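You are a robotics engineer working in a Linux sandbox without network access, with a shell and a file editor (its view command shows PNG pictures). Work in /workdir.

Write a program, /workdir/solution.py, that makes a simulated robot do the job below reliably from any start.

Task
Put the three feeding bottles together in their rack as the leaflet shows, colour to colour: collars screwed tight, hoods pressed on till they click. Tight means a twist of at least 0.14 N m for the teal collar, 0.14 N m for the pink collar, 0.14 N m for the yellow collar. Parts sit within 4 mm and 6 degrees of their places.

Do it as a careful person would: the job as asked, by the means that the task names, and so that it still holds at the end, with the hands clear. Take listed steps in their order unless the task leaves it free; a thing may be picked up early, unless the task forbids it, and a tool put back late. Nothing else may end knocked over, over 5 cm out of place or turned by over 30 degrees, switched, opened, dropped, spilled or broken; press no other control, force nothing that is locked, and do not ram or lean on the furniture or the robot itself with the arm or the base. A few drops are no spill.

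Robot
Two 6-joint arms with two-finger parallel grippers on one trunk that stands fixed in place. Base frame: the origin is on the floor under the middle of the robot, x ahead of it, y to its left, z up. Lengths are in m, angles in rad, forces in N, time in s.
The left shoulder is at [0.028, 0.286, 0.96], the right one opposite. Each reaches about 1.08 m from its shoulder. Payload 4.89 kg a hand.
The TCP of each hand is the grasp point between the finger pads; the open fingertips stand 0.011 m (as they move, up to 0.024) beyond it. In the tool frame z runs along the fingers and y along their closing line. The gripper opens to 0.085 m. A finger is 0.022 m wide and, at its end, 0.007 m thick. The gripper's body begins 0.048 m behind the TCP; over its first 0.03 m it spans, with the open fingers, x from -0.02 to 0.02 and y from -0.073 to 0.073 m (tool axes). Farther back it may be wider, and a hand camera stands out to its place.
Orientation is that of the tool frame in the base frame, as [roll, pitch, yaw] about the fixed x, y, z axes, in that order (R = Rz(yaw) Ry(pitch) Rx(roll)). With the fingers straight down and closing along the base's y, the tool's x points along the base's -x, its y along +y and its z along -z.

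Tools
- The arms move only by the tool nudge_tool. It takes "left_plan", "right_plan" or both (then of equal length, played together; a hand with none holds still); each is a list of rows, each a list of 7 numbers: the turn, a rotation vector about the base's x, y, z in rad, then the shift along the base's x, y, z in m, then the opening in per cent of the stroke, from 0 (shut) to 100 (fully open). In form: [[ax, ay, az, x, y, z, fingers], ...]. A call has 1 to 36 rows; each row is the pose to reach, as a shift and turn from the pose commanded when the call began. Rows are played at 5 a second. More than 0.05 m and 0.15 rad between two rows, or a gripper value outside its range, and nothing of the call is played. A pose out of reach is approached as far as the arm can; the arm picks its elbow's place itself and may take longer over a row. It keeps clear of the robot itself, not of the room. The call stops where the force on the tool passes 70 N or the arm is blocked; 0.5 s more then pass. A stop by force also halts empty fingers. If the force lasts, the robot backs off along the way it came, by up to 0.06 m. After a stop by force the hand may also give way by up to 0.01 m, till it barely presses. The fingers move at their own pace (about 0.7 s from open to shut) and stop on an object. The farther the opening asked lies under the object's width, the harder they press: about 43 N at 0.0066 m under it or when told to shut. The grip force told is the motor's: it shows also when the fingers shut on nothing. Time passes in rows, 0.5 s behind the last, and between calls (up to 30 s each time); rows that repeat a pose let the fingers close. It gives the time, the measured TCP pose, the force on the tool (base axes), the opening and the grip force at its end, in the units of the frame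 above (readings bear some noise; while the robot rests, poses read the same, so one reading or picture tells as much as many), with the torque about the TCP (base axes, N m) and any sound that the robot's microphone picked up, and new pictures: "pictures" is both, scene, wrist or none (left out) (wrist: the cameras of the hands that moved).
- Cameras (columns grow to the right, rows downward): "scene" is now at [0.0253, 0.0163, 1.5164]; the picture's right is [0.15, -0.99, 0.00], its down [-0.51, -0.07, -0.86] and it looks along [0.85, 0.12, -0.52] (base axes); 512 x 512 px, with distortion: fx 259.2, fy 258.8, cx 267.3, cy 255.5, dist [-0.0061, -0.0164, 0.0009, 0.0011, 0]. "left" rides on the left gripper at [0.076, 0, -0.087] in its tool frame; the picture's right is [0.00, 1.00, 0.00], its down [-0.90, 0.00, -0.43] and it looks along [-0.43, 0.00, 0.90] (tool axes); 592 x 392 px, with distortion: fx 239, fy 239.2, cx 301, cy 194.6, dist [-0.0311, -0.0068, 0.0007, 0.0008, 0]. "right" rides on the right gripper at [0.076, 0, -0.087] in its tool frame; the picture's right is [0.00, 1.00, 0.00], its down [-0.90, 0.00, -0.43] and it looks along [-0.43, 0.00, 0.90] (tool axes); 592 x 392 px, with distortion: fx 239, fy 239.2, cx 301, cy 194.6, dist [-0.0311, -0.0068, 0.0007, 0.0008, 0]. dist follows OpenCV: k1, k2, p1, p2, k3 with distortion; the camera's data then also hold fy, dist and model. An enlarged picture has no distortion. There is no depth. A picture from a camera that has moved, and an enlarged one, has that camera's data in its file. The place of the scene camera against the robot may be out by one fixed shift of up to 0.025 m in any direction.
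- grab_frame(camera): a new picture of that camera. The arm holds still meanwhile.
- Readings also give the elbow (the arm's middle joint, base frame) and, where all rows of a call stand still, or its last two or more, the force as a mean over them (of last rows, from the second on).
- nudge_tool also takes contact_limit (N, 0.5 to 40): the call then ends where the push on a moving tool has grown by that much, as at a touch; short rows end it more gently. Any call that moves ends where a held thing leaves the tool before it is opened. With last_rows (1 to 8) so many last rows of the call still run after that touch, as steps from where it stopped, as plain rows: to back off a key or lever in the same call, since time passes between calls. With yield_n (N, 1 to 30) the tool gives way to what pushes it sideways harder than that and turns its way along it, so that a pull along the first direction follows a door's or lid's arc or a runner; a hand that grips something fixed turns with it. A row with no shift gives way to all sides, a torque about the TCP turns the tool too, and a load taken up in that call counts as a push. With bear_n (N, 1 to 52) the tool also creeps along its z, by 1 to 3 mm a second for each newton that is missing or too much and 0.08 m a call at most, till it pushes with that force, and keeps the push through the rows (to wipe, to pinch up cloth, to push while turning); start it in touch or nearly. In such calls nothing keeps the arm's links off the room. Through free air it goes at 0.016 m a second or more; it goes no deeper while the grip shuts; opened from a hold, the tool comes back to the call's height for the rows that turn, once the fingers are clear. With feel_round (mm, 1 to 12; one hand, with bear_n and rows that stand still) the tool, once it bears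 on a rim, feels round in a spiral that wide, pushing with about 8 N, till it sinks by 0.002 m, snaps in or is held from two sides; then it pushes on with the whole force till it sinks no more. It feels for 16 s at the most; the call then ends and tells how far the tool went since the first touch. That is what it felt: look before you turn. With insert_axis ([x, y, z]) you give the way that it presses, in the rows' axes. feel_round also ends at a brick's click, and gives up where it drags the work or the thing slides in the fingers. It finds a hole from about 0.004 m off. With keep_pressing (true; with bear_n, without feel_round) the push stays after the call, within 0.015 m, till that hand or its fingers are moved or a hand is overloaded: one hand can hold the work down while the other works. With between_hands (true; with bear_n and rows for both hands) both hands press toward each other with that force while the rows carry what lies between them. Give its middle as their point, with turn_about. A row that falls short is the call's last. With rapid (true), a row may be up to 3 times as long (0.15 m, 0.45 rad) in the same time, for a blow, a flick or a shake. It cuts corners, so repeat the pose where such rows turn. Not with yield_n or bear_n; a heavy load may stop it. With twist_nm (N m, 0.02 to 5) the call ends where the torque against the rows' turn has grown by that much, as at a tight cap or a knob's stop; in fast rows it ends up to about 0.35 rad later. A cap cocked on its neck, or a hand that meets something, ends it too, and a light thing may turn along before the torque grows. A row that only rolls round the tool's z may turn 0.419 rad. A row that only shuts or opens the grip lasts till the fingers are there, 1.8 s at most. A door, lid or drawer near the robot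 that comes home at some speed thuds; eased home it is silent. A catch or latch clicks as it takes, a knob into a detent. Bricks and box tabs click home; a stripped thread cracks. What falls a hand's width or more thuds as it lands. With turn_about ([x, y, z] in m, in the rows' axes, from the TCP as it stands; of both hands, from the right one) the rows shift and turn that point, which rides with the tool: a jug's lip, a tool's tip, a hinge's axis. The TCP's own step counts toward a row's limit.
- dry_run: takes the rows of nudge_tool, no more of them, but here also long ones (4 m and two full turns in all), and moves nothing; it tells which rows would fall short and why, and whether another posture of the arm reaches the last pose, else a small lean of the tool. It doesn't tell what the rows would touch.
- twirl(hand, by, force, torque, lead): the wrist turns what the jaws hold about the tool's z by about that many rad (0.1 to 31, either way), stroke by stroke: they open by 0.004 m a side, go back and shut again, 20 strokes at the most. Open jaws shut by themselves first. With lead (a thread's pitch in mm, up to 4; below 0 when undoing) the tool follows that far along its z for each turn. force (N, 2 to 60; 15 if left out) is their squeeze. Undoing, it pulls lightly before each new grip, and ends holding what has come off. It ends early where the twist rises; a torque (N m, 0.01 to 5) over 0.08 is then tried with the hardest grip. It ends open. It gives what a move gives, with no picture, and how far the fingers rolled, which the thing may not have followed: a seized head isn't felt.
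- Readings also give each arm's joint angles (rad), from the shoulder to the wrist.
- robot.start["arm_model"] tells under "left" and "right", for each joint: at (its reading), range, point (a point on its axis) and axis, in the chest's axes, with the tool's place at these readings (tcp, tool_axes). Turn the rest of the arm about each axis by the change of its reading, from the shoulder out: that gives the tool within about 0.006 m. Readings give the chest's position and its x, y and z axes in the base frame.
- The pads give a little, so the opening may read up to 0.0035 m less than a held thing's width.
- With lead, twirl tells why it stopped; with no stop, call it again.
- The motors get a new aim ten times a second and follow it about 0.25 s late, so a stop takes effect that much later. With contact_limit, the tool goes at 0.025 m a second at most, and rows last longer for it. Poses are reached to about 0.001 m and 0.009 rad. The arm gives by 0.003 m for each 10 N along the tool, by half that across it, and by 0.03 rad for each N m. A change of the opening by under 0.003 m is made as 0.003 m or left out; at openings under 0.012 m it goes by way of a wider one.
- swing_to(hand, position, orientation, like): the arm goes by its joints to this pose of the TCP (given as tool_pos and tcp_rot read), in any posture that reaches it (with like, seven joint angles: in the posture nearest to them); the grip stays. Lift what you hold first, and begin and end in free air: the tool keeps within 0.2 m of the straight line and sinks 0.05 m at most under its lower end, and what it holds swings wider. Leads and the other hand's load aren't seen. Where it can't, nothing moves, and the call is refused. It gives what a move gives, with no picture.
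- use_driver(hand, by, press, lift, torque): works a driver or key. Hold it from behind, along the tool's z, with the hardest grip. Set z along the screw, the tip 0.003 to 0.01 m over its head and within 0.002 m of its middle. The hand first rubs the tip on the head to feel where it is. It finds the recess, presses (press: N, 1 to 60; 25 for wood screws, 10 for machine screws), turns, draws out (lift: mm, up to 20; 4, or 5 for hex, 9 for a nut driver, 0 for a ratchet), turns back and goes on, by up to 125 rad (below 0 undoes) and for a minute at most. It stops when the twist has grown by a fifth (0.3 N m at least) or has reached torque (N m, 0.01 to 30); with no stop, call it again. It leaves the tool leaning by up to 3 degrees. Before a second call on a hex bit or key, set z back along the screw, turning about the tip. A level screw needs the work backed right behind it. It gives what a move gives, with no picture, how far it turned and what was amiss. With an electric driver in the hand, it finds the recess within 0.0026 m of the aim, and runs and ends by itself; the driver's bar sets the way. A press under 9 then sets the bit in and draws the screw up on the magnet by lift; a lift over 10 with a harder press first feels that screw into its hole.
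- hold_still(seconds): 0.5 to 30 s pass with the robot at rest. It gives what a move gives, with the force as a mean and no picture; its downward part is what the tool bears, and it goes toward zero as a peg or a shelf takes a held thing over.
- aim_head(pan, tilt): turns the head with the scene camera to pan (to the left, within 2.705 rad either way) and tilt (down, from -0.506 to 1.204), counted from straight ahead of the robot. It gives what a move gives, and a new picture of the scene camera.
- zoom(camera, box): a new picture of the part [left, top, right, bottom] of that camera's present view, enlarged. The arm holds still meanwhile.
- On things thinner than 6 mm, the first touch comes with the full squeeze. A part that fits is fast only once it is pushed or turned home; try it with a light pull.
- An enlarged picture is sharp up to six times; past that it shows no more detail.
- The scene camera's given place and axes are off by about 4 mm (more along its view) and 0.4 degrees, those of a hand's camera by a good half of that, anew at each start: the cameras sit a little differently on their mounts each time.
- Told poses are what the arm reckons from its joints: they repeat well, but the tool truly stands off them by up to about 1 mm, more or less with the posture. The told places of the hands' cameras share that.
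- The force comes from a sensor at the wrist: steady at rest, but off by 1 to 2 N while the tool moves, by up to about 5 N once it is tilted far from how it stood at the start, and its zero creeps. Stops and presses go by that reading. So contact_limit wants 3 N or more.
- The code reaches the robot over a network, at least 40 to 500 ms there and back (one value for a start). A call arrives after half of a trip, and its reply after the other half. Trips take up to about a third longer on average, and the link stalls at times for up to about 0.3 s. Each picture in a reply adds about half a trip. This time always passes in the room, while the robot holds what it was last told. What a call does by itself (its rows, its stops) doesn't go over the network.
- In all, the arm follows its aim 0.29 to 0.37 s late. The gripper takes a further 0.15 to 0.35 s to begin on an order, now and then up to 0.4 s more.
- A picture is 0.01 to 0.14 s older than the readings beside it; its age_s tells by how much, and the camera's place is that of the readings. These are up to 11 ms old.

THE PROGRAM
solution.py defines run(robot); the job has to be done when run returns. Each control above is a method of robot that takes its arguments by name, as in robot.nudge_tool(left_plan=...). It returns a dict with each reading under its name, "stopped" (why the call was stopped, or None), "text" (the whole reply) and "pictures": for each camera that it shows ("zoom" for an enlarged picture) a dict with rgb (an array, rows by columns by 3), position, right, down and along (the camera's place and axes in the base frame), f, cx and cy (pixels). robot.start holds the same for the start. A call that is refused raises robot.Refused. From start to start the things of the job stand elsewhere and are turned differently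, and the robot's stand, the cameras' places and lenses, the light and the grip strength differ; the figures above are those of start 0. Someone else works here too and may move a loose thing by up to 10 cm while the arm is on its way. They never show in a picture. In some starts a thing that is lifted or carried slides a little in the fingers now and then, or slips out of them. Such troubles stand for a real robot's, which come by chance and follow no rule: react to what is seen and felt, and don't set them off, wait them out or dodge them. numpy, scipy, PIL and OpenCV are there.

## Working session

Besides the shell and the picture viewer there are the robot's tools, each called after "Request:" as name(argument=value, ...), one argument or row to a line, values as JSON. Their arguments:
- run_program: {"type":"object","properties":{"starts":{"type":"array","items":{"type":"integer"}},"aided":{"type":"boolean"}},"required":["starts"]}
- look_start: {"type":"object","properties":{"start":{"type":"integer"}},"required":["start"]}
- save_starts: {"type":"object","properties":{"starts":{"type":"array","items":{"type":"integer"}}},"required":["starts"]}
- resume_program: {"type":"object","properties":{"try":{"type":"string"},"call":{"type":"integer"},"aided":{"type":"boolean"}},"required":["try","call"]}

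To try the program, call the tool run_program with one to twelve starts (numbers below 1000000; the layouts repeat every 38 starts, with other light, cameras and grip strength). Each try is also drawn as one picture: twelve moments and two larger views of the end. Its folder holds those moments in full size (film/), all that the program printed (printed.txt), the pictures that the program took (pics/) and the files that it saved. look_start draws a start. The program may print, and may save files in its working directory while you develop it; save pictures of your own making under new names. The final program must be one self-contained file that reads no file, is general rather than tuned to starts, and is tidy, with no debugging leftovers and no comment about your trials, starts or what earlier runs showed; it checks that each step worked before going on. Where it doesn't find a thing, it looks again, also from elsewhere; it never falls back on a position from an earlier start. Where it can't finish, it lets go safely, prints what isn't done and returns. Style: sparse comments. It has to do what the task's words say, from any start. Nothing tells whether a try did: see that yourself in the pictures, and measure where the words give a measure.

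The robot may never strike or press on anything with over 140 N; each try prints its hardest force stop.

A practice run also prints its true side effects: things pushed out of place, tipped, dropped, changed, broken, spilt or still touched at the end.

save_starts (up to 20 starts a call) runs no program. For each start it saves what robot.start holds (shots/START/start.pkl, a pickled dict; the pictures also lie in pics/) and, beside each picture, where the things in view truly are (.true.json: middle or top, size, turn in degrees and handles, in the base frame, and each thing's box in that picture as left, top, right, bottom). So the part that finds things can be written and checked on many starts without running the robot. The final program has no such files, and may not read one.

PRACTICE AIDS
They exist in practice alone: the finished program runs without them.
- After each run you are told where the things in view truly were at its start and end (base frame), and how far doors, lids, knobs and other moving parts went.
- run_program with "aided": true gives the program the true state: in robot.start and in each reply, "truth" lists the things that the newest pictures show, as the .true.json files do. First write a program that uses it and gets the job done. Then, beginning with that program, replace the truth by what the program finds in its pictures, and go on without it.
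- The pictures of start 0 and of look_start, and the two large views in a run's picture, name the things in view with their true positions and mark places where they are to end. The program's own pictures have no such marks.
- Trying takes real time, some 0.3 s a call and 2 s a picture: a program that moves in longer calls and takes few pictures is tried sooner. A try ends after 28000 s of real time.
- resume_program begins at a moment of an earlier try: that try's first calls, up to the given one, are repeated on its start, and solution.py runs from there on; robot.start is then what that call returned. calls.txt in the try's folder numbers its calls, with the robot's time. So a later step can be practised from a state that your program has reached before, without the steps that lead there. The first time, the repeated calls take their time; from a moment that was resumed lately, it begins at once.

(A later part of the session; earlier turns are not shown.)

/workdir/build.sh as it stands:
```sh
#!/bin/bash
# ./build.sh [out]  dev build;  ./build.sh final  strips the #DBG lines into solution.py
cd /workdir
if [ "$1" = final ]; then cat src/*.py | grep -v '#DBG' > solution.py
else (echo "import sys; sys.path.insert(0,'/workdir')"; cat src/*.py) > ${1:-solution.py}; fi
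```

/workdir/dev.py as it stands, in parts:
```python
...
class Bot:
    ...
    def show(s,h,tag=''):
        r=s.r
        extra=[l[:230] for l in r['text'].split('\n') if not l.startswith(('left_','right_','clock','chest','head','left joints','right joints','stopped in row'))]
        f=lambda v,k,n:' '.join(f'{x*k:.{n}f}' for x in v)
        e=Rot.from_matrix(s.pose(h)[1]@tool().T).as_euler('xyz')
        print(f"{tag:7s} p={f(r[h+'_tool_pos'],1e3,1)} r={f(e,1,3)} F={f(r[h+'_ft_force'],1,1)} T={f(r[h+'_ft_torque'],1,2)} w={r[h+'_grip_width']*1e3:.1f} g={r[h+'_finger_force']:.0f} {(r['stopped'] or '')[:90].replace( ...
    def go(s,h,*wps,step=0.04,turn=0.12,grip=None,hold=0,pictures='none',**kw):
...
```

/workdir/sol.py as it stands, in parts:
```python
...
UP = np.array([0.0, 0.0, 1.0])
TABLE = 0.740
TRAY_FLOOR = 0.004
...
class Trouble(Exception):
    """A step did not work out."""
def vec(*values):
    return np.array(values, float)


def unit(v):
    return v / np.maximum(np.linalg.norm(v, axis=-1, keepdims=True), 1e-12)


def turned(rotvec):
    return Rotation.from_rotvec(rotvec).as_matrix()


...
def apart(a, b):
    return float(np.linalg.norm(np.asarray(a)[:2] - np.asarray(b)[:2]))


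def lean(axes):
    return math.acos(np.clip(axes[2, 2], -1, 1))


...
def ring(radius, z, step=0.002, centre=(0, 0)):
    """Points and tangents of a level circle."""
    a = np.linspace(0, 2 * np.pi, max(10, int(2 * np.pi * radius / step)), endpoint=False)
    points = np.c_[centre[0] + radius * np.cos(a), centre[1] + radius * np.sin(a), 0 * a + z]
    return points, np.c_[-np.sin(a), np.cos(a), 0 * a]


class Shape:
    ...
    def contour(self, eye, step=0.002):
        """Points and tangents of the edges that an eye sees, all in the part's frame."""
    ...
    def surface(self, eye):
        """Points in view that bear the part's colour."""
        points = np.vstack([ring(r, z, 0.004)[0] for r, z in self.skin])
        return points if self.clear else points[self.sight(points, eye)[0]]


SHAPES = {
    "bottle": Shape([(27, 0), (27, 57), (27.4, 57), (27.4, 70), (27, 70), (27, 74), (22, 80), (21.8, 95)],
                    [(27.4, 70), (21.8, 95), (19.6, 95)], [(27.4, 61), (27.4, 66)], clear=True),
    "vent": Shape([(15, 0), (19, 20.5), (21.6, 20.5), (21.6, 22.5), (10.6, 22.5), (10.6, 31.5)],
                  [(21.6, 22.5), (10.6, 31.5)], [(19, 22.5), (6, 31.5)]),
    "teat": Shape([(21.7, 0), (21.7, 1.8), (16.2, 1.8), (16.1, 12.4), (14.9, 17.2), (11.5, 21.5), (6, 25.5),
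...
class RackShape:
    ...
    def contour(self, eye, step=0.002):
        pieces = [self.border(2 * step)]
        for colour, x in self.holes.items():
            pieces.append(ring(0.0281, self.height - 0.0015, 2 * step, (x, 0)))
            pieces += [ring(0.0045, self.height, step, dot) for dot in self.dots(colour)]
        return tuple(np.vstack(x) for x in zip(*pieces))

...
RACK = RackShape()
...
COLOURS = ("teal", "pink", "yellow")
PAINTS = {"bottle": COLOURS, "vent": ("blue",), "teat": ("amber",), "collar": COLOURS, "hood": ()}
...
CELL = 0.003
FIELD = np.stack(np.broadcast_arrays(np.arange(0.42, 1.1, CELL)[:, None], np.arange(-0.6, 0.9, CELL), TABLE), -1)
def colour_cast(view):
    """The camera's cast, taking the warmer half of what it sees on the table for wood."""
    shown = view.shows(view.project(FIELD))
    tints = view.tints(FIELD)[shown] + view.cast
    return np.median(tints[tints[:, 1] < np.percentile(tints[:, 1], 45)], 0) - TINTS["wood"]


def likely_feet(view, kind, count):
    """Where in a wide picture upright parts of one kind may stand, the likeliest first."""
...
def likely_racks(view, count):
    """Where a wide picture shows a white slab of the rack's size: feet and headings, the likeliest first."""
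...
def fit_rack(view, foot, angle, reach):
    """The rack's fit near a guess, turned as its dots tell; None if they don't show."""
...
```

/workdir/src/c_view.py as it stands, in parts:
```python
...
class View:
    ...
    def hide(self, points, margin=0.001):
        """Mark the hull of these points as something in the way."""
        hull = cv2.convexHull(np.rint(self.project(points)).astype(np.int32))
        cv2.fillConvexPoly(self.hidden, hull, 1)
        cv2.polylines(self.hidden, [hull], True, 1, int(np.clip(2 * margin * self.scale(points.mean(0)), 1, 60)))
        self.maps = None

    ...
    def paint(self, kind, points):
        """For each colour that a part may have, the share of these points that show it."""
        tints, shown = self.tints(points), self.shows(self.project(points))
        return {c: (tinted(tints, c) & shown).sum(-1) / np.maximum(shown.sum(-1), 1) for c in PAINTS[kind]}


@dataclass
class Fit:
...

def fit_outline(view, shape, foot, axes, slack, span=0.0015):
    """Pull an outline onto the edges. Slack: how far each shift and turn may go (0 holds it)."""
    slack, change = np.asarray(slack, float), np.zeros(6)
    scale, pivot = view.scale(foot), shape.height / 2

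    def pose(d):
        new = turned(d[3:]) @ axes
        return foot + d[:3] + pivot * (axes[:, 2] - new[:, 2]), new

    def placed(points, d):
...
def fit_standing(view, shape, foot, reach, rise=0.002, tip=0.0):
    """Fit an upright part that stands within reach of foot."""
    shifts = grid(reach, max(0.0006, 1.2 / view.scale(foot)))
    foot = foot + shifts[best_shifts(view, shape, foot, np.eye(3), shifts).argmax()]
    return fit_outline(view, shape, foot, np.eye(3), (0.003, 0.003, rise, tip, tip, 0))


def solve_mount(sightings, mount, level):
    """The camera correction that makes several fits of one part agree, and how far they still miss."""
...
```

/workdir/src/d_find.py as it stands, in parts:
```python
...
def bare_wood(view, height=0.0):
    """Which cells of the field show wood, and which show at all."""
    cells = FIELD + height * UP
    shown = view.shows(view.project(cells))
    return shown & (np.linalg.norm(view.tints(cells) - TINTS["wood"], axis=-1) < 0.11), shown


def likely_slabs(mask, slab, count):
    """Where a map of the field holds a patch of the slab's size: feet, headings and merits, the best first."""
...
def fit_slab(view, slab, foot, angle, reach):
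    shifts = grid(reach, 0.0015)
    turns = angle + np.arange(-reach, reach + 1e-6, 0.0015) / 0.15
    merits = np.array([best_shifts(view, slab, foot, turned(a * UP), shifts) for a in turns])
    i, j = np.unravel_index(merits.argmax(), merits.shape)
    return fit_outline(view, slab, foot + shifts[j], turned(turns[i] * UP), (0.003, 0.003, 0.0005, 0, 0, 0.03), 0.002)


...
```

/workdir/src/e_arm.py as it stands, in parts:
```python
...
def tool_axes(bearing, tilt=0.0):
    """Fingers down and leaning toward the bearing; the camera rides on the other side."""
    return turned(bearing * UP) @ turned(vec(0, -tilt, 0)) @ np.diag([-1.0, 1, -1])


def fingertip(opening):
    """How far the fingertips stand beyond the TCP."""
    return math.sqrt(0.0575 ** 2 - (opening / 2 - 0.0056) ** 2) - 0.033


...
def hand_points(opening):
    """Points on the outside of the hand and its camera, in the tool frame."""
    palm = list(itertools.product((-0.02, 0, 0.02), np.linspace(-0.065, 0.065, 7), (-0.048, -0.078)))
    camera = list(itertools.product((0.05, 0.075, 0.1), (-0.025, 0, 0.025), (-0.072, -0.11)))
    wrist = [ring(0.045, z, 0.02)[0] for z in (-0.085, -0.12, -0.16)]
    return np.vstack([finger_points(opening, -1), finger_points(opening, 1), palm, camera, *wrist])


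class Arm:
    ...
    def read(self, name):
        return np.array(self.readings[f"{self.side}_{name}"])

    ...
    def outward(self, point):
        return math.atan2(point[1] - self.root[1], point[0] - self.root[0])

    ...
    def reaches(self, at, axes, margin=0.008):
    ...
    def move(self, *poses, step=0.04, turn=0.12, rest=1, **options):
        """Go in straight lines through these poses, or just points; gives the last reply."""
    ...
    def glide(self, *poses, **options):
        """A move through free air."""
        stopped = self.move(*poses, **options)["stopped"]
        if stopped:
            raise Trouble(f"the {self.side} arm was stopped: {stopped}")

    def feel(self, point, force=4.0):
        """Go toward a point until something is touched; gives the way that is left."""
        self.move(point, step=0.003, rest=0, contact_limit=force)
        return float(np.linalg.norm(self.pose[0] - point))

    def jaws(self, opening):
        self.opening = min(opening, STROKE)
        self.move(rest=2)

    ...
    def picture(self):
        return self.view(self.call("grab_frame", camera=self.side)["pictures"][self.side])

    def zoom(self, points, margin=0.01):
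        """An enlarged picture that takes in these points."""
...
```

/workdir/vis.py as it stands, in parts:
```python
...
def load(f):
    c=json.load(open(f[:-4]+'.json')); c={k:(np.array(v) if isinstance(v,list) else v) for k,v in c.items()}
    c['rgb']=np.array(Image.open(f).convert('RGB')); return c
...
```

```bash
cd /workdir && python3 - <<'E'
s=open('src/c_view.py').read()
s=s.replace('''def fit_outline(view, shape, foot, axes, slack, span=0.0015):
    """Pull an outline onto the edges. Slack: how far each shift and turn may go (0 holds it)."""''','''def fit_outline(view, shape, foot, axes, slack, span=0.0015, frame=np.eye(3)):
    """Pull an outline onto the edges. Slack: how far each shift and turn in the frame may go (0 holds it)."""''')
s=s.replace('''        new = turned(d[3:]) @ axes
        return foot + d[:3] + pivot''','''        new = turned(frame @ d[3:]) @ axes
        return foot + frame @ d[:3] + pivot''')
open('src/c_view.py','w').write(s)
E
cat > src/f_scene.py <<'E'

# ---------------------------------------------------------------- what is known of the table

KINDS = ("bottle", "vent", "teat", "collar", "hood")
GOOD_FIT = {"bottle": 0.5, "vent": 0.6, "teat": 0.55, "collar": 0.55, "hood": 0.45}
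STATIONS = [[("right", 0.82, -0.17), ("left", 0.82, 0.52), ("left", 0.82, 0.22)],
            [("right", 0.68, -0.3), ("right", 0.8, 0.0), ("left", 0.68, 0.65), ("left", 0.66, 0.15),
             ("left", 0.88, 0.38)]]


@dataclass(eq=False)
class Part:
    kind: str
    colour: str
    foot: np.ndarray
    axes: np.ndarray = field(default_factory=lambda: np.eye(3))

    @property
    def shape(self):
        return SHAPES[self.kind]

    @property
    def middle(self):
        return self.foot + self.axes[:, 2] * self.shape.height / 2

    def hull(self):
        return self.foot + np.vstack([ring(r, z, 0.008)[0] for r, z in self.shape.profile]) @ self.axes.T

    def moved(self, at, axes):
        return Part(self.kind, self.colour, at + axes @ self.foot, axes @ self.axes)

    def gap(self, points):
        """Level distance of points that come down past the part."""
        rise = points[:, 2] - self.foot[2] - 0.004
        widest_above = np.maximum.accumulate(self.shape.radii[::-1])[::-1]
        radius = np.interp(rise, self.shape.levels, widest_above)
        return np.where(rise < self.shape.height, np.linalg.norm(points[:, :2] - self.foot[:2], axis=1) - radius, 1)


class Scene:
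    def __init__(self, robot):
        readings = dict(robot.start)
        self.left, self.right = (Arm(robot, readings, side) for side in ("left", "right"))
        self.loose, self.trays, self.rack = [], [], None
        self.stacks = {colour: [] for colour in COLOURS}
        self.room = np.zeros(FIELD.shape[:2])

    def standing(self):
        return self.loose + [part for stack in self.stacks.values() for part in stack]

    def hole(self, colour):
        return self.rack.foot + self.rack.axes @ RACK.holes[colour]

    def floor(self, point):
        on_tray = any(TRAY.gap((point - tray.foot) @ tray.axes) < 0 for tray in self.trays)
        return vec(point[0], point[1], TABLE + TRAY_FLOOR * on_tray)

    def clearance(self, points, skip=()):
        """The least gap that these points keep from anything on their way straight down."""
        gaps = [part.gap(points) for part in self.standing() if part not in skip]
        for slab, fit in [(TRAY, tray) for tray in self.trays] + [(RACK, self.rack)]:
            gap = slab.gap((points - fit.foot) @ fit.axes)
            gap = np.abs(gap + 0.002) - 0.002 if slab is TRAY else gap
            gaps.append(np.where(points[:, 2] < TABLE + slab.height + 0.0015, gap, 1))
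        return float(np.min(gaps))

    def headroom(self, arm, at, axes):
        """How far the hand must rise from a pose to pass over everything."""
        tallest = max([part.foot[2] + part.shape.height for part in self.standing()] + [TABLE + 0.102])
        points = np.vstack([hand_points(arm.opening)] + ([arm.load.hull()] if arm.load else []))
        return max(0.0, tallest + 0.02 - (at + points @ axes.T)[:, 2].min())

    def rise(self, arm):
        at, axes = arm.pose
        way = self.headroom(arm, at, axes)
        if way > 0.002:
            arm.glide(at + way * UP, step=0.02, rest=0)

    def park(self, arm):
        place = vec(0.52, math.copysign(0.44, arm.root[1]), TABLE + 0.31)
        if np.linalg.norm(arm.pose[0] - place) > 0.02:
            self.rise(arm)
            arm.glide((place, tool_axes(0)), rest=0)

    def travel(self, arm, at, axes):
        self.park(self.right if arm is self.left else self.left)
        self.rise(arm)
        way = self.headroom(arm, at, axes)
        arm.glide((at + way * UP, axes), step=0.03)
        if way > 0:
            arm.glide((at, axes), step=0.02, rest=0)

    def look_pose(self, arm, point, swing=0.0, tilt=0.0, distance=0.2):
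        """A pose from which the camera sees a point beside the fingers and their load."""
        for tilt in np.arange(tilt, 0.9, 0.1):
            axes = tool_axes(arm.outward(point) + swing, tilt)
            ray = axes @ unit(vec(-0.14, 0, 1))
            at = point - distance * ray - axes @ arm.eye
            at = at + ray * self.headroom(arm, at, axes) / ray[2]
            if arm.reaches(at, axes):
                return at, axes
        return None

    def look_at(self, arm, point):
        pose = self.look_pose(arm, point)
        if pose is None:
            raise Trouble(f"the {arm.side} camera can't get near enough")
        self.travel(arm, *pose)

    def close_up(self, arm, points, margin=0.012, skip=()):
        """An enlarged picture of some points, with what stands before them masked."""
        view = arm.zoom(points, margin)
        depth = np.linalg.norm(points.mean(0) - view.at)
        for part in self.standing() + ([arm.load.moved(*arm.pose)] if arm.load else []):
            if part not in skip and np.linalg.norm(part.middle - view.at) < depth + 0.005:
                view.hide(part.hull())
        return view

    def inspect(self, arm, kind, foot, reach=0.012, skip=()):
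        """The upright part that an enlarged picture shows near a place, with its fit; or None."""
        view = self.close_up(arm, Part(kind, None, foot).hull(), reach, skip)
        fit = fit_standing(view, SHAPES[kind], foot, reach, rise=0.001)
        shares = view.paint(kind, fit.foot + SHAPES[kind].surface(view.at - fit.foot))
        colour = max(shares, key=shares.get, default=None)
        painted = colour is None or shares[colour] > (0.15 if SHAPES[kind].clear else 0.5)
        good = painted and fit.score > GOOD_FIT[kind] and fit.shown > 0.5
        keep("inspect", arm, view, kind, foot, fit, good, shares)  #DBG
        return (Part(kind, colour, fit.foot), view, fit) if good else None

    def calibrate(self, arm, wide):
        """Learn how the camera sits on the hand, by looking at one part from several sides."""
        options = [(kind, self.floor(foot)) for kind in ("vent", "collar", "teat")
                   for foot, _ in likely_feet(wide, kind, 0.7)]
        for kind, foot in sorted(options, key=lambda option: apart(option[1], arm.root))[:3]:
            sightings = []
            for angles in ((0, 0), (1.3, 0), (-1.3, 0), (0, 0.45, 0.28)):
                pose = self.look_pose(arm, foot + 0.015 * UP, *angles)
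                if pose:
                    self.travel(arm, *pose)
                    seen = self.inspect(arm, kind, foot)
                    if not seen:
                        break
                    foot = self.floor(seen[0].foot)
                    sightings.append(seen[1:])
            if len(sightings) < 3:
                continue
            mount, _ = solve_mount(sightings, arm.mount, foot[2])
            sightings = [(view, fit_standing(view, SHAPES[kind], foot, 0.008, 0.001)) for view, _ in sightings]
            mount, miss = solve_mount(sightings, mount, foot[2])
            note("mount", arm.side, kind, len(sightings), np.round(mount * 1e3, 1), round(miss * 1e3, 2))  #DBG
            if miss < 0.0005:
                arm.mount, arm.calibrated = mount, True
                return

    def missing(self, kind):
        return 3 - sum(part.kind == kind for part in self.standing())

    def taken(self, foot):
        if self.rack and RACK.gap((foot - self.rack.foot) @ self.rack.axes) < 0.01:
            return True
        return any(apart(part.foot, foot) < 0.035 for part in self.standing())

    def set_rack(self, fit):
        """Take a new pose of the rack, and with it of what stands in it."""
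        before = {colour: self.hole(colour) for colour in COLOURS if self.stacks[colour]}
        self.rack = fit
        for colour, hole in before.items():
            if apart(hole, self.hole(colour)) > 0.002:
                for part in self.stacks[colour]:
                    part.foot[:2] = self.hole(colour)[:2]

    def find_trays(self, wide):
        wood, shown = bare_wood(wide, TRAY.height)
        for foot, angle, merit in likely_slabs(np.where(shown, ~wood, 0.5), TRAY, 3):
            fit = fit_slab(wide, TRAY, foot, angle, 0.004)
            note("tray", np.round(fit.foot * 1e3), round(angle, 2), round(merit, 2), round(fit.score, 2), round(fit.shown, 2))  #DBG
            if merit > 0.6 and fit.score > 0.5 and fit.shown > 0.6:
                rivals = [tray for tray in self.trays if apart(tray.foot, foot) < 0.2]
                if all(apart(tray.foot, wide.at) > apart(fit.foot, wide.at) - 0.1 for tray in rivals):
                    self.trays = [tray for tray in self.trays if tray not in rivals] + [fit]

    def find_rack(self, arm, wide):
        for foot, angle, _ in likely_racks(wide):
            axes = turned(angle * UP)
            view = arm.zoom(foot + RACK.contour(None)[0] @ axes.T)
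            fit = fit_rack(view, foot, angle, 0.009)
            keep("rack", arm, view, "rack", foot, fit, bool(fit), {})  #DBG
            if fit and fit.shown > 0.6:
                self.set_rack(fit)
                return True
        return False

    def find_parts(self, arm, wide):
        for kind in ("collar", "vent", "teat", "bottle", "hood"):
            if not self.missing(kind):
                continue
            misses = 0
            for foot, merit in likely_feet(wide, kind, 0.4 if kind == "bottle" else 0.5):
                if self.missing(kind) and misses < 3 and not self.taken(foot):
                    seen = self.inspect(arm, kind, self.floor(foot))
                    twin = seen and len(PAINTS[kind]) > 1 and any(
                        (part.kind, part.colour) == (kind, seen[0].colour) for part in self.standing())
                    if seen and not twin and not self.taken(seen[0].foot):
                        seen[0].foot = self.floor(seen[0].foot)
                        self.loose.append(seen[0])
                    else:
                        misses += 1

    def survey(self):
        """Find the rack, the trays and all loose parts anew."""
        self.loose, rack_seen = [], False
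        votes = np.zeros(FIELD.shape[:2])
        for stations in STATIONS:
            for side, x, y in stations:
                arm = getattr(self, side)
                arm.opening = STROKE
                pose = vec(x, y, TABLE + 0.31), tool_axes(0, 0.15 * (x > 0.85))
                self.travel(arm, *pose)
                wide = arm.picture()
                if not arm.calibrated:
                    arm.cast = wide.cast = colour_cast(wide)
                    self.find_trays(wide)
                    self.calibrate(arm, wide)
                    self.travel(arm, *pose)
                    wide = arm.picture()
                self.find_trays(wide)
                if arm is self.left and (not rack_seen or apart(self.rack.foot, wide.at) < 0.2):
                    rack_seen = self.find_rack(arm, wide) or rack_seen
                self.find_parts(arm, wide)
                wood, shown = bare_wood(wide)
                votes += 2 * wood - shown * 1.0
            if rack_seen and not any(self.missing(kind) for kind in KINDS):
                break
        self.room = ndimage.distance_transform_edt(ndimage.median_filter(votes, 3) > 0) * CELL
        note("survey", {k: self.missing(k) for k in KINDS if self.missing(k)}, len(self.trays), rack_seen)  #DBG
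        if not rack_seen:
            raise Trouble("the rack is not in sight")

E
cat > src/g_job.py <<'E'

# ---------------------------------------------------------------- the job

@dataclass
class Handling:
    width: float     # where the part is gripped
    shut: float      # the opening asked for
    tips: tuple      # heights of the fingertips over its foot, the best first
    seat: float      # height of its foot over the table, as it is laid in place
    entry: float     # the way down to there that is made by feel
    short: float     # so far above its seat it may be let go


HANDLING = {"bottle": Handling(0.054, 0.050, (0.053,), 0.006, 0.03, 0.014),
            "vent": Handling(0.021, 0.017, (0.0245,), 0.0805, 0.026, 0.006),
            "teat": Handling(0.012, 0.008, (0.0275,), 0.1035, 0.016, 0.009),
            "collar": Handling(0.055, 0.050, (0.002, 0.0055, 0.009), 0.095, 0.05, 0.003),
            "hood": Handling(0.054, 0.050, (0.012,), 0.107, 0.042, 0.004)}
PLAY = 0.013
SWINGS = np.radians(np.arange(-105, 106, 15))
LEDGE, TIGHT_SEAT, TIGHT_TWIST = 0.0175, 0.090, 0.2
HOOD_HEIGHT = 0.0445


class Job(Scene):
    def __init__(self, robot):
        super().__init__(robot)
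        self.done, self.rack_shift = set(), np.zeros(3)

    def best_pose(self, arm, options, opening, skip):
        """Of (cost, at, axes) options, the cheapest one that is in reach and clear of the neighbours."""
        points = hand_points(opening)

        def cost(option):
            gap = self.clearance(option[1] + points @ option[2].T, skip)
            return option[0] + np.interp(gap, (-0.02, 0.001, 0.003, 0.008, 0.02), (20, 3, 0.8, 0.1, 0))

        for _, at, axes in sorted(options, key=cost):
            if arm.reaches(at + UP * (0.06 + self.headroom(arm, at, axes)) if False else
                           at + UP * self.headroom(arm, at, axes), axes) and arm.reaches(at, axes):
                return at, axes, self.clearance(at + points @ axes.T, skip)
        return None

    def plan_grip(self, arm, part, most_tilt):
        handling, options = HANDLING[part.kind], []
        for swing, tilt, (rank, tips) in itertools.product(SWINGS, np.arange(0, most_tilt + 0.01, 0.1),
                                                           enumerate(handling.tips)):
            if tilt and abs(swing) > 1.1:
                continue
            axes = tool_axes(arm.outward(part.foot) + swing, tilt)
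            at = part.foot + UP * (tips + 0.011 * math.sin(tilt)) - axes[:, 2] * fingertip(handling.width)
            options.append((0.12 * abs(swing) + 1.5 * tilt + 0.3 * rank, at, axes))
        arm.load = Part(part.kind, part.colour, (part.foot - options[0][1]) @ options[0][2], options[0][2].T)
        plan = self.best_pose(arm, options, handling.width + PLAY, [part])
        arm.load = None
        return plan

    def plan_release(self, arm, seat, skip):
        """A pose of the hand that stands its load upright on the seat."""
        up, options = arm.load.axes[:, 2], []
        side = unit(vec(0, 1, 0) - up[1] * up)
        upright = np.array([np.cross(side, up), side, up])
        for swing in SWINGS:
            axes = turned((arm.outward(seat) + swing) * UP) @ upright
            options.append((0.12 * abs(swing), seat - axes @ arm.load.foot, axes))
        plan = self.best_pose(arm, options, HANDLING[arm.load.kind].width + PLAY, skip)
        if plan is None:
            raise Trouble(f"no way to set the {arm.load.kind} down")
        return plan[:2]

    def pick(self, arm, part):
        handling = HANDLING[part.kind]
        arm.opening = handling.width + PLAY
        self.look_at(arm, part.middle)
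        seen = self.inspect(arm, part.kind, part.foot, skip=[part])
        if not seen or seen[0].colour != part.colour:
            raise Trouble(f"the {part.kind} is no longer where it was")
        part.foot = self.floor(seen[0].foot)
        plan = self.plan_grip(arm, part, 0.8)
        if plan is None:
            raise Trouble(f"the {part.kind} is out of reach")
        at, axes, gap = plan
        self.travel(arm, at + UP * (part.shape.height + 0.012 - handling.tips[0]), axes)
        left = arm.feel(at)
        if left > 0.003:
            note("pick blocked", left, arm)  #DBG
            raise Trouble(f"something is in the way of gripping the {part.kind}")
        arm.jaws(handling.shut)
        note("grip", part.kind, "gap %.0f tilt %.1f" % (gap * 1e3, lean(-axes)), arm)  #DBG
        at, axes = arm.pose
        foot = (part.foot - at) @ axes * vec(1, 0, 1)
        arm.load = Part(part.kind, part.colour, foot, axes.T)
        self.loose.remove(part)
        self.rise(arm)

    def check_load(self, arm):
        """See how the load sits in the fingers."""
        at, axes = arm.pose
        part = arm.load.moved(at, axes)
        view = arm.zoom(part.hull())
        fit = fit_outline(view, part.shape, part.foot, part.axes, (0.002, 0.001, 0.0003, 0, 0, 0), frame=axes)
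        keep("held", arm, view, part.kind, part.foot, fit, True, {})  #DBG
        if fit.score > 0.4:
            arm.load = Part(part.kind, part.colour, (fit.foot - at) @ axes, axes.T @ fit.axes)

    def lower(self, arm, seat, skip=()):
        """Bring the load down on a seat by feel and let it go there."""
        handling = HANDLING[arm.load.kind]
        at, axes = self.plan_release(arm, seat, skip)
        self.travel(arm, at + handling.entry * UP, axes)
        arm.feel(at - 0.001 * UP)
        short = arm.pose[0][2] - at[2]
        note("lower", arm.load.kind, "short %.1f" % (short * 1e3), arm)  #DBG
        if short > handling.short:
            arm.glide(at + handling.entry * UP, step=0.01)
            return None
        part = Part(arm.load.kind, arm.load.colour, seat.copy())
        arm.jaws(handling.width + PLAY)
        arm.load = None
        return part

    def free_spot(self, arms):
        """A bare place on the table that these arms reach with ease."""
        room = np.minimum(self.room, RACK.gap((FIELD - self.rack.foot) @ self.rack.axes))
        for part in self.standing():
            room = np.minimum(room, np.linalg.norm((FIELD - part.foot)[..., :2], axis=-1) - part.shape.radius)
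        way = np.array([np.linalg.norm((FIELD - arm.root)[..., :2], axis=-1) for arm in arms])
        merit = np.minimum(room, 0.075) - 0.5 * np.maximum(np.abs(way - 0.7).max(0) - 0.12, 0) - 0.02 * way.max(0)
        cell = np.unravel_index(merit.argmax(), merit.shape)
        if room[cell] < 0.035:
            raise Trouble("no free place on the table")
        return FIELD[cell].copy()

    def put_aside(self, arm, arms):
        spot = self.free_spot(arms)
        self.check_load(arm)
        part = self.lower(arm, spot)
        if part is None:
            raise Trouble("the place on the table isn't free")
        self.loose.append(part)
        self.rise(arm)
        return part

    def fetch(self, kind, colour):
        """Get a part into the left hand."""
        parts = [part for part in self.loose if part.kind == kind and (len(PAINTS[kind]) < 2 or part.colour == colour)]
        if not parts:
            raise Trouble(f"no {kind} is in sight")
        part = min(parts, key=lambda part: apart(part.foot, self.left.root))
        plan = self.plan_grip(self.left, part, 0.3)
        if (plan is None or plan[2] < 0.002) and self.plan_grip(self.right, part, 0.8):
            self.pick(self.right, part)
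            part = self.put_aside(self.right, (self.left, self.right))
        self.pick(self.left, part)

    def sight_top(self, arm, colour):
        """The middle of what the next part goes onto: a hole of the rack, or the top of a stack."""
        stack = self.stacks[colour]
        if not stack:
            hole = self.hole(colour) + RACK.height * UP
            self.look_at(arm, hole)
            view = self.close_up(arm, hole + ring(0.045, 0)[0])
            fit = fit_rack(view, self.rack.foot, math.atan2(*self.rack.axes[1::-1, 0]), 0.006)
            keep("rack", arm, view, "rack", self.rack.foot, fit, bool(fit), {})  #DBG
            if not fit:
                raise Trouble("the rack is no longer where it was")
            self.set_rack(fit)
            return self.hole(colour)
        top = stack[-1]
        self.look_at(arm, top.middle)
        seen = self.inspect(arm, top.kind, top.foot, 0.008, stack)
        if not seen:
            raise Trouble(f"the {colour} bottle is no longer as it was")
        top.foot[:2] = seen[0].foot[:2]
        return top.foot

    def add(self, kind, colour):
        arm = self.left
        self.fetch(kind, colour)
        for _ in range(3):
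            seat = np.r_[self.sight_top(arm, colour)[:2], TABLE + HANDLING[kind].seat]
            self.check_load(arm)
            part = self.lower(arm, seat, self.stacks[colour])
            if part:
                self.stacks[colour].append(part)
                return
        raise Trouble(f"the {kind} won't go on")

    def stroke(self, centre, bearing, angle, push, turn, twist):
        """Grip a collar on its ledge, press it down and turn it clockwise; gives the height and twist reached."""
        arm = self.left
        arm.opening = 0.062
        arm.glide((centre + UP * (LEDGE + fingertip(0.05)), tool_axes(bearing + angle / 2)), turn=0.3, step=0.004)
        arm.jaws(0.04)
        if not 0.044 < arm.width < 0.052:
            raise Trouble("the fingers missed the collar's ledge")
        arm.move(rest=5, bear_n=push, keep_pressing=True)
        at, axes = arm.pose
        rest = arm.read("ft_torque")[2]
        reply = arm.move((at, turned(-angle * UP) @ axes), turn=turn, rest=0, bear_n=push, twist_nm=twist)
        reached = arm.pose[0], arm.read("ft_torque")[2] - rest
        note("stroke", push, "rest %.2f" % rest, arm, (reply["stopped"] or "")[:40], reply.get("heard", ""))  #DBG
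        arm.jaws(0.062)
        return reached

    def screw(self, colour):
        arm, collar = self.left, self.stacks[colour][-1]
        centre, bearing = self.sight_top(arm, colour).copy(), 0.0
        arm.opening = 0.062
        self.travel(arm, centre + UP * 0.06, tool_axes(bearing + 1.1))
        heights = []
        for _ in range(9):
            at, _ = self.stroke(centre, bearing, 2.2, 10, 0.2, 0.3)
            heights.append(at[2])
            centre[2] = at[2] - fingertip(0.05) - LEDGE + 0.0015
            if len(heights) > 2 and heights[-2] - heights[-1] < 0.0004:
                break
        for _ in range(2):
            self.stroke(centre, bearing, 0.7, 40, 0.05, 0.6)
        collar.foot[2] = TABLE + TIGHT_SEAT

    def press(self, colour):
        arm, hood = self.left, self.stacks[colour][-1]
        self.rise(arm)
        arm.jaws(0)
        top = hood.foot + UP * (HOOD_HEIGHT + fingertip(0))
        self.travel(arm, top + 0.01 * UP, arm.pose[1] if lean(-arm.pose[1]) < 0.02 else tool_axes(0))
        arm.feel(top - 0.004 * UP, 3)
        note("hood touch", arm)  #DBG
        for push in (15, 25, 35, 45, 52):
            reply = arm.move(rest=7, bear_n=push, keep_pressing=True)
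            note("press", push, arm, reply.get("heard", ""))  #DBG
            if reply.get("heard"):
                break
        arm.glide(arm.pose[0] + 0.02 * UP, step=0.01)

    def holes_in_reach(self, shift):
        axes = tool_axes(0)
        return all(self.left.reaches(self.hole(c) + shift + 0.2 * UP, axes, 0.012) for c in COLOURS)

    def draw_rack_in(self):
        """Slide the empty rack along the table until the hand can work upright over each hole."""
        arm, rack = self.left, self.rack
        if self.holes_in_reach(np.zeros(3)):
            return
        border, options = rack.foot + RACK.contour(None, 0.004)[0] @ rack.axes.T, []
        for axis, sign in itertools.product((0, 1), (-1, 1)):
            way = sign * rack.axes[:, axis]
            far = next((d for d in np.arange(0.01, 0.16, 0.005) if self.holes_in_reach(d * way)), None)
            if far:
                cells = np.rint(((border + far * way) - FIELD[0, 0])[:, :2] / CELL).astype(int)
                fresh = RACK.gap((border + far * way - rack.foot) @ rack.axes) > 0.02
                blocked = (self.room[tuple(cells[fresh].T)] == 0).any()
                options.append((blocked + far + 0.03 * axis, far, way, axis))
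        if not options:
            raise Trouble("the rack is out of reach")
        _, far, way, axis = min(options, key=lambda option: option[0])
        hole = rack.foot + (0.085 * way if axis == 0 else 0) + 0.013 * UP
        bearing = math.atan2(way[1], way[0]) + np.pi
        bearing = (bearing - arm.outward(hole) + np.pi / 4) % (np.pi / 2) - np.pi / 4 + arm.outward(hole)
        axes = tool_axes(bearing, 0 if arm.reaches(hole + 0.15 * UP, tool_axes(bearing)) else 0.25)
        at = hole - axes[:, 2] * fingertip(0)
        arm.opening = 0
        self.travel(arm, at + 0.025 * UP, axes)
        if arm.feel(at) > 0.004:
            raise Trouble("the fingers missed the rack's hole")
        arm.move(at + (far + 0.018) * way, step=0.005, contact_limit=20)
        note("drag", far, arm)  #DBG
        arm.glide(arm.pose[0] - 0.012 * way)
        self.rack_shift += far * way
        rack.foot = rack.foot + far * way
        self.look_at(arm, rack.foot)
        if not self.find_rack(arm, arm.picture()):
            raise Trouble("the rack is not in sight")

    def push_rack_back(self):
        far = float(np.linalg.norm(self.rack_shift))
        if far < 0.02:
            return
        arm, rack = self.left, self.rack
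        local = self.rack_shift @ rack.axes
        axis = int(np.abs(local).argmax())
        way = -np.sign(local[axis]) * rack.axes[:, axis]
        axes = tool_axes(math.atan2(way[1], way[0]), 0.45)
        arm.opening = 0.03
        wall = rack.foot - way * (RACK.half[axis] + 0.011) + 0.013 * UP - axes[:, 2] * fingertip(0.03)
        self.travel(arm, wall - 0.02 * way + 0.03 * UP, axes)
        arm.feel(wall - 0.02 * way)
        arm.move(wall + abs(local[axis]) * way, step=0.005, contact_limit=20)
        note("push", arm)  #DBG
        arm.glide(arm.pose[0] - 0.03 * way)

    def work(self):
        self.survey()
        self.draw_rack_in()
        for kind, colour in itertools.product(KINDS, COLOURS):
            for attempt in range(3):
                try:
                    self.add(kind, colour)
                    if kind == "collar":
                        self.screw(colour)
                    if kind == "hood":
                        self.press(colour)
                    break
                except Trouble as trouble:
                    print(f"{colour} {kind}: {trouble}")
                    if self.left.load or self.right.load:
                        raise
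                    self.survey()
        self.push_rack_back()
        self.park(self.left)


def run(robot):
    import devlog; robot = devlog.wrap(robot)  #DBG
    job = Job(robot)
    try:
        job.work()
    except Trouble as trouble:
        print("Not finished:", trouble)
    finally: devlog.finish(job)  #DBG
E
cat > devlog.py <<'E'
import numpy as np, pickle, math
from scipy.spatial.transform import Rotation as Rot
class G: robot=None; truth=None; calls=0; log=[]; last={}; T={}
def things(t): return t['things'] if isinstance(t,dict) else t
class Wrap:
    def __init__(s,r): s.r=r; s.start=r.start; s.Refused=r.Refused
    def __getattr__(s,name):
        f=getattr(s.r,name)
        def g(**kw):
            rep=f(**kw); G.calls+=1
            if rep.get('truth') and rep.get('pictures'): G.truth=things(rep['truth'])
            if rep.get('pictures'): G.last=list(rep['pictures'].values())[0]
            if rep.get('heard') and rep['heard']!='snap': note('HEARD',rep['heard'])
            return rep
        return g
def wrap(r):
    G.robot=Wrap(r); G.calls=0; G.log=[]; G.truth=None; return G.robot
def fmt(a):
    if hasattr(a,'readings'):
        f=lambda v,k,n:' '.join(f'{x*k:.{n}f}' for x in v)
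        return f"{a.side[0].upper()} p={f(a.read('tool_pos'),1e3,1)} F={f(a.read('ft_force'),1,1)} Tz={a.read('ft_torque')[2]:.2f} w={a.width*1e3:.1f} g={float(a.read('finger_force')):.0f}"
    return str(a)
def note(*a): print(f'[{G.calls}]',*map(fmt,a),flush=True)
def kind(t):
    n=t['name']
    return 'tray' if 'tray' in n else 'bottle' if 'feeding' in n else [k for k in('rack','vent','teat','collar','hood','') if k in n][0]
H=dict(bottle=.095,vent=.033,teat=.04,collar=.022,hood=.046,rack=.028)
def keep(tag,arm,view,k,guess,fit,good,shares,**more):
    import cv2
    err=''
    if G.truth and fit is not None and k in H:
        mid=fit.foot+fit.axes[:,2]*H[k]/2
        T=[t for t in G.truth if kind(t)==k]
        if T:
            t=min(T,key=lambda t:np.linalg.norm(t['centre']-mid)); e=(mid-t['centre'])*1e3
            err='err '+' '.join(f'{x:.1f}' for x in e)+f" t{t['tilt']}" if np.linalg.norm(e)<30 else 'FALSE'
    pic={key:val for key,val in G.last.items() if key!='rgb'}
    G.log.append(dict(tag=tag,call=G.calls,side=arm.side,kind=k,guess=np.array(guess),good=good,png=cv2.imencode('.png',view.rgb)[1],hidden=cv2.imencode('.png',view.hidden)[1],
        pic=pic,told=view.told,mount=arm.mount.copy(),cast=view.cast,pose=arm.pose,width=arm.width,truth=G.truth,load=arm.load and (arm.load.kind,arm.load.foot,arm.load.axes),
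        fit=fit and (fit.foot,fit.axes,fit.score,fit.shown),**more))
    sh=' '.join(f'{c[0]}{s:.2f}' for c,s in shares.items() if s>.02)
    note(tag,arm.side[0].upper(),k,'ok' if good else 'NO',*( [np.round(fit.foot*1e3,1),f's{fit.score:.2f} v{fit.shown:.2f} lean{math.degrees(math.acos(min(1,fit.axes[2,2]))):.0f}'] if fit else []),sh,err)
def finish(job):
    pickle.dump(G.log,open('log.pkl','wb'))
    print('END calls',G.calls,'clock',job.left.readings['clock'])
E
sed -i 's/^@dataclass$/@dataclass(eq=False)/' src/c_view.py
python3 - <<'E'
s=open('/workdir/src/g_job.py').read()
s=s.replace('''            if arm.reaches(at + UP * (0.06 + self.headroom(arm, at, axes)) if False else
                           at + UP * self.headroom(arm, at, axes), axes) and arm.reaches(at, axes):''','''            if arm.reaches(at + UP * self.headroom(arm, at, axes), axes) and arm.reaches(at, axes):''')
open('/workdir/src/g_job.py','w').write(s)
E
./build.sh && ./build.sh sol.py && python3 - <<'E'
import sys,pickle,time,numpy as np
from sol import *
class R: start=pickle.load(open('shots/0/start.pkl','rb'))
j=Job(R()); a=j.left
t=time.time()
for z in(.85,.95): print([ (L,a.reaches(vec(.06+L,.42,z),tool_axes(0))) for L in(.5,.86,.87,.88,.89,.9,.91)])
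print(time.time()-t, a.root, a.eye, fingertip(.085),fingertip(0),fingertip(.05))
print(j.look_pose(a,vec(.8,.5,.76)),j.look_pose(j.right,vec(1,-.07,.76)))
E
```

```text
[(0.5, True), (0.86, True), (0.87, True), (0.88, True), (0.89, True), (0.9, True), (0.91, False)]
[(0.5, True), (0.86, True), (0.87, True), (0.88, True), (0.89, False), (0.9, False), (0.91, False)]
0.022972583770751953 [0.0602 0.4201 0.9602] [ 0.07680197  0.00114237 -0.08670047] 0.011098072520236077 0.024226654628765436 0.021128458319076483
(array([0.84867052, 0.50410751, 0.87309807]), array([[-0.9942183 , -0.10737773,  0.        ],
       [-0.10737773,  0.9942183 ,  0.        ],
       [ 0.        ,  0.        , -1.        ]])) (array([ 0.99068482, -0.07419486,  0.87996779]), array([[-0.82243034, -0.348915  ,  0.44929574],
       [-0.30620172,  0.93715438,  0.16727876],
       [-0.47942554,  0.        , -0.87758256]]))
```

```bash
cd /workdir && sed -i 's/swing=0.0, tilt=0.0, distance=0.2)/swing=0.0, tilt=0.0, distance=0.23)/; s/(0, 0.45, 0.28)/(0, 0.45, 0.3)/' src/f_scene.py && ./build.sh
```

```text
(no output)
```

Request:
run_program(
  starts=[22],
  aided=true,
)

```text
start 22: the program ran to its end; ended at 188 s after 155 calls; force stops 0; side effects: fb bottle1 is still touched; picture: runs/015_start22/film.png
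truly, at the start (base frame, m): bottle rack middle [0.739, 0.304, 0.754], turned 11.0 degrees; teal feeding bottle middle [0.888, 0.586, 0.791], turned -70.0 degrees; air vent middle [0.699, 0.607, 0.76], turned 151.0 degrees; bottle teat middle [0.708, 0.102, 0.764], turned 95.0 degrees; pink feeding bottle middle [0.892, 0.505, 0.791], turned 10.0 degrees; air vent middle [0.778, 0.572, 0.76], turned 38.0 degrees; bottle teat middle [0.731, 0.184, 0.76], turned -156.0 degrees; yellow feeding bottle middle [0.83, 0.693, 0.791], turned 113.0 degrees; air vent middle [0.748, 0.502, 0.76], turned -87.0 degrees; bottle teat middle [0.71, -0.09, 0.764], turned -90.0 degrees; teal collar middle [0.79, -0.09, 0.755], turned -90.0 degrees; bottle hood middle [0.87, 0.08, 0.767], turned -90.0 degrees; pink collar middle [0.796, 0.092, 0.755], turned 76.0 degrees; bottle hood middle [0.87, -0.005, 0.767], turned -90.0 degrees; yellow collar middle [0.79, -0.005, 0.755], turned -90.0 degrees; bottle hood middle [0.87, -0.09, 0.767], turned -90.0 degrees
truly, at the end (base frame, m): bottle rack middle [0.739, 0.304, 0.754], turned 11.0 degrees; teal feeding bottle middle [0.888, 0.586, 0.791], turned -70.0 degrees; air vent middle [0.699, 0.607, 0.76], turned 151.0 degrees; bottle teat middle [0.708, 0.102, 0.764], turned 95.0 degrees; pink feeding bottle middle [0.778, 0.299, 0.91], turned -50.0 degrees; air vent middle [0.778, 0.572, 0.76], turned 38.0 degrees; bottle teat middle [0.731, 0.184, 0.76], turned -156.0 degrees; yellow feeding bottle middle [0.83, 0.693, 0.791], turned 113.0 degrees; air vent middle [0.748, 0.502, 0.76], turned -87.0 degrees; bottle teat middle [0.71, -0.09, 0.764], turned -90.0 degrees; teal collar middle [0.79, -0.09, 0.755], turned -90.0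 degrees; bottle hood middle [0.87, 0.08, 0.767], turned -90.0 degrees; pink collar middle [0.796, 0.092, 0.755], turned 76.0 degrees; bottle hood middle [0.87, -0.005, 0.767], turned -90.0 degrees; yellow collar middle [0.79, -0.005, 0.755], turned -90.0 degrees; bottle hood middle [0.87, -0.09, 0.767], turned -90.0 degrees
pect R collar ok [789.4  -5.9 745.1] s0.91 v1.00 lean0 y1.00 err -0.6 -0.9 1.1 t0
[121] inspect R collar ok [795.5  91.3 744. ] s0.78 v1.00 lean0 p1.00 err -0.5 -0.7 -0.0 t0
[122] inspect R collar ok [789.5 -90.7 744.8] s0.88 v1.00 lean0 t1.00 err -0.5 -0.7 0.8 t0
[123] inspect R teat ok [709.4 -90.3 743.4] s0.94 v1.00 lean0 a1.00 err -0.6 -0.3 -0.6 t0
[124] inspect R teat ok [707.3 102.1 743.5] s0.93 v1.00 lean0 a0.98 err -0.7 0.1 -0.5 t0
[125] inspect R teat ok [730.3 184.4 739.7] s0.89 v1.00 lean0 a1.00 err -0.7 0.4 -0.3 t0
[126] inspect R bottle NO [784.4  36.5 743.5] s0.40 v1.00 lean0 p0.16 FALSE
[127] inspect R hood ok [869.4  -5.9 744.3] s0.68 v1.00 lean0  err -0.6 -0.9 0.3 t0
[128] inspect R hood ok [869.3 -90.7 744.5] s0.65 v1.00 lean0  err -0.7 -0.7 0.5 t0
[129] inspect R hood ok [869.5  79.3 743.9] s0.67 v1.00 lean0  err -0.5 -0.7 -0.1 t0
[132] tray [797. 587. 740.] 0.03 0.76 0.41 1.0
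[132] tray [790.  -3. 740.] 0.0 0.44 0.58 0.48
[132] tray [1082.  500.  740.] 0.0 0.39 0.13 1.0
[133] rack L rack ok [738.4 304.9 739.9] s0.96 v0.98 lean0  err -0.6 0.9 -0.1 t0
[134] inspect L vent ok [747.9 502.3 743.3] s0.99 v1.00 lean0 b1.00 err -0.1 0.3 -0.2 t0
[135] inspect L vent ok [698.9 608.4 743.8] s0.96 v1.00 lean0 b1.00 err -0.1 1.4 0.3 t0
[136] inspect L vent ok [777.6 573.  743.3] s0.97 v1.00 lean0 b1.00 err -0.4 1.0 -0.2 t0
[137] inspect L bottle ok [892.3 505.8 743.3] s0.80 v1.00 lean0 p0.49 err 0.3 0.8 -0.2 t0
[138] inspect L bottle ok [830.5 693.9 743.4] s0.77 v1.00 lean0 y0.44 err 0.5 0.9 -0.1 t0
[139] inspect L bottle NO [785.7 173.6 740.2] s0.27 v1.00 lean0 p0.22 FALSE
[140] inspect L bottle NO [964.5 804.2 740. ] s0.18 v1.00 lean0 y0.70 FALSE
[141] inspect L bottle NO [1030.6  883.9  740. ] s0.19 v1.00 lean0 y0.91 FALSE
[143] tray [788.  -1. 740.] 0.0 0.92 0.51 1.0
[143] tray [799. 589. 740.] 0.03 0.51 0.59 0.79
[143] tray [1091.  349.  740.] 0.0 0.41 0.26 0.76
[144] rack L rack ok [739.2 304.4 740. ] s0.88 v0.89 lean0  err 0.2 0.4 0.0 t0
[145] inspect L bottle NO [780.7  42.9 743.6] s0.37 v1.00 lean0 y0.14 FALSE
[146] inspect L bottle ok [889.2 588.3 743.8] s0.73 v0.90 lean0 t0.36 err 1.2 2.3 0.3 t0
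[146] survey {} 2 True
[148] inspect L bottle ok [892.1 505.3 743.8] s0.87 v1.00 lean0 p0.24 err 0.1 0.3 0.3 t0
[152] grip bottle gap 26 tilt 0.0 L p=892.8 505.6 817.0 F=0.1 -0.3 0.3 Tz=0.00 w=53.1 g=21
[155] rack L rack NO  
pink bottle: the rack is no longer where it was
Not finished: the rack is no longer where it was
END calls 155 clock 187.5
```

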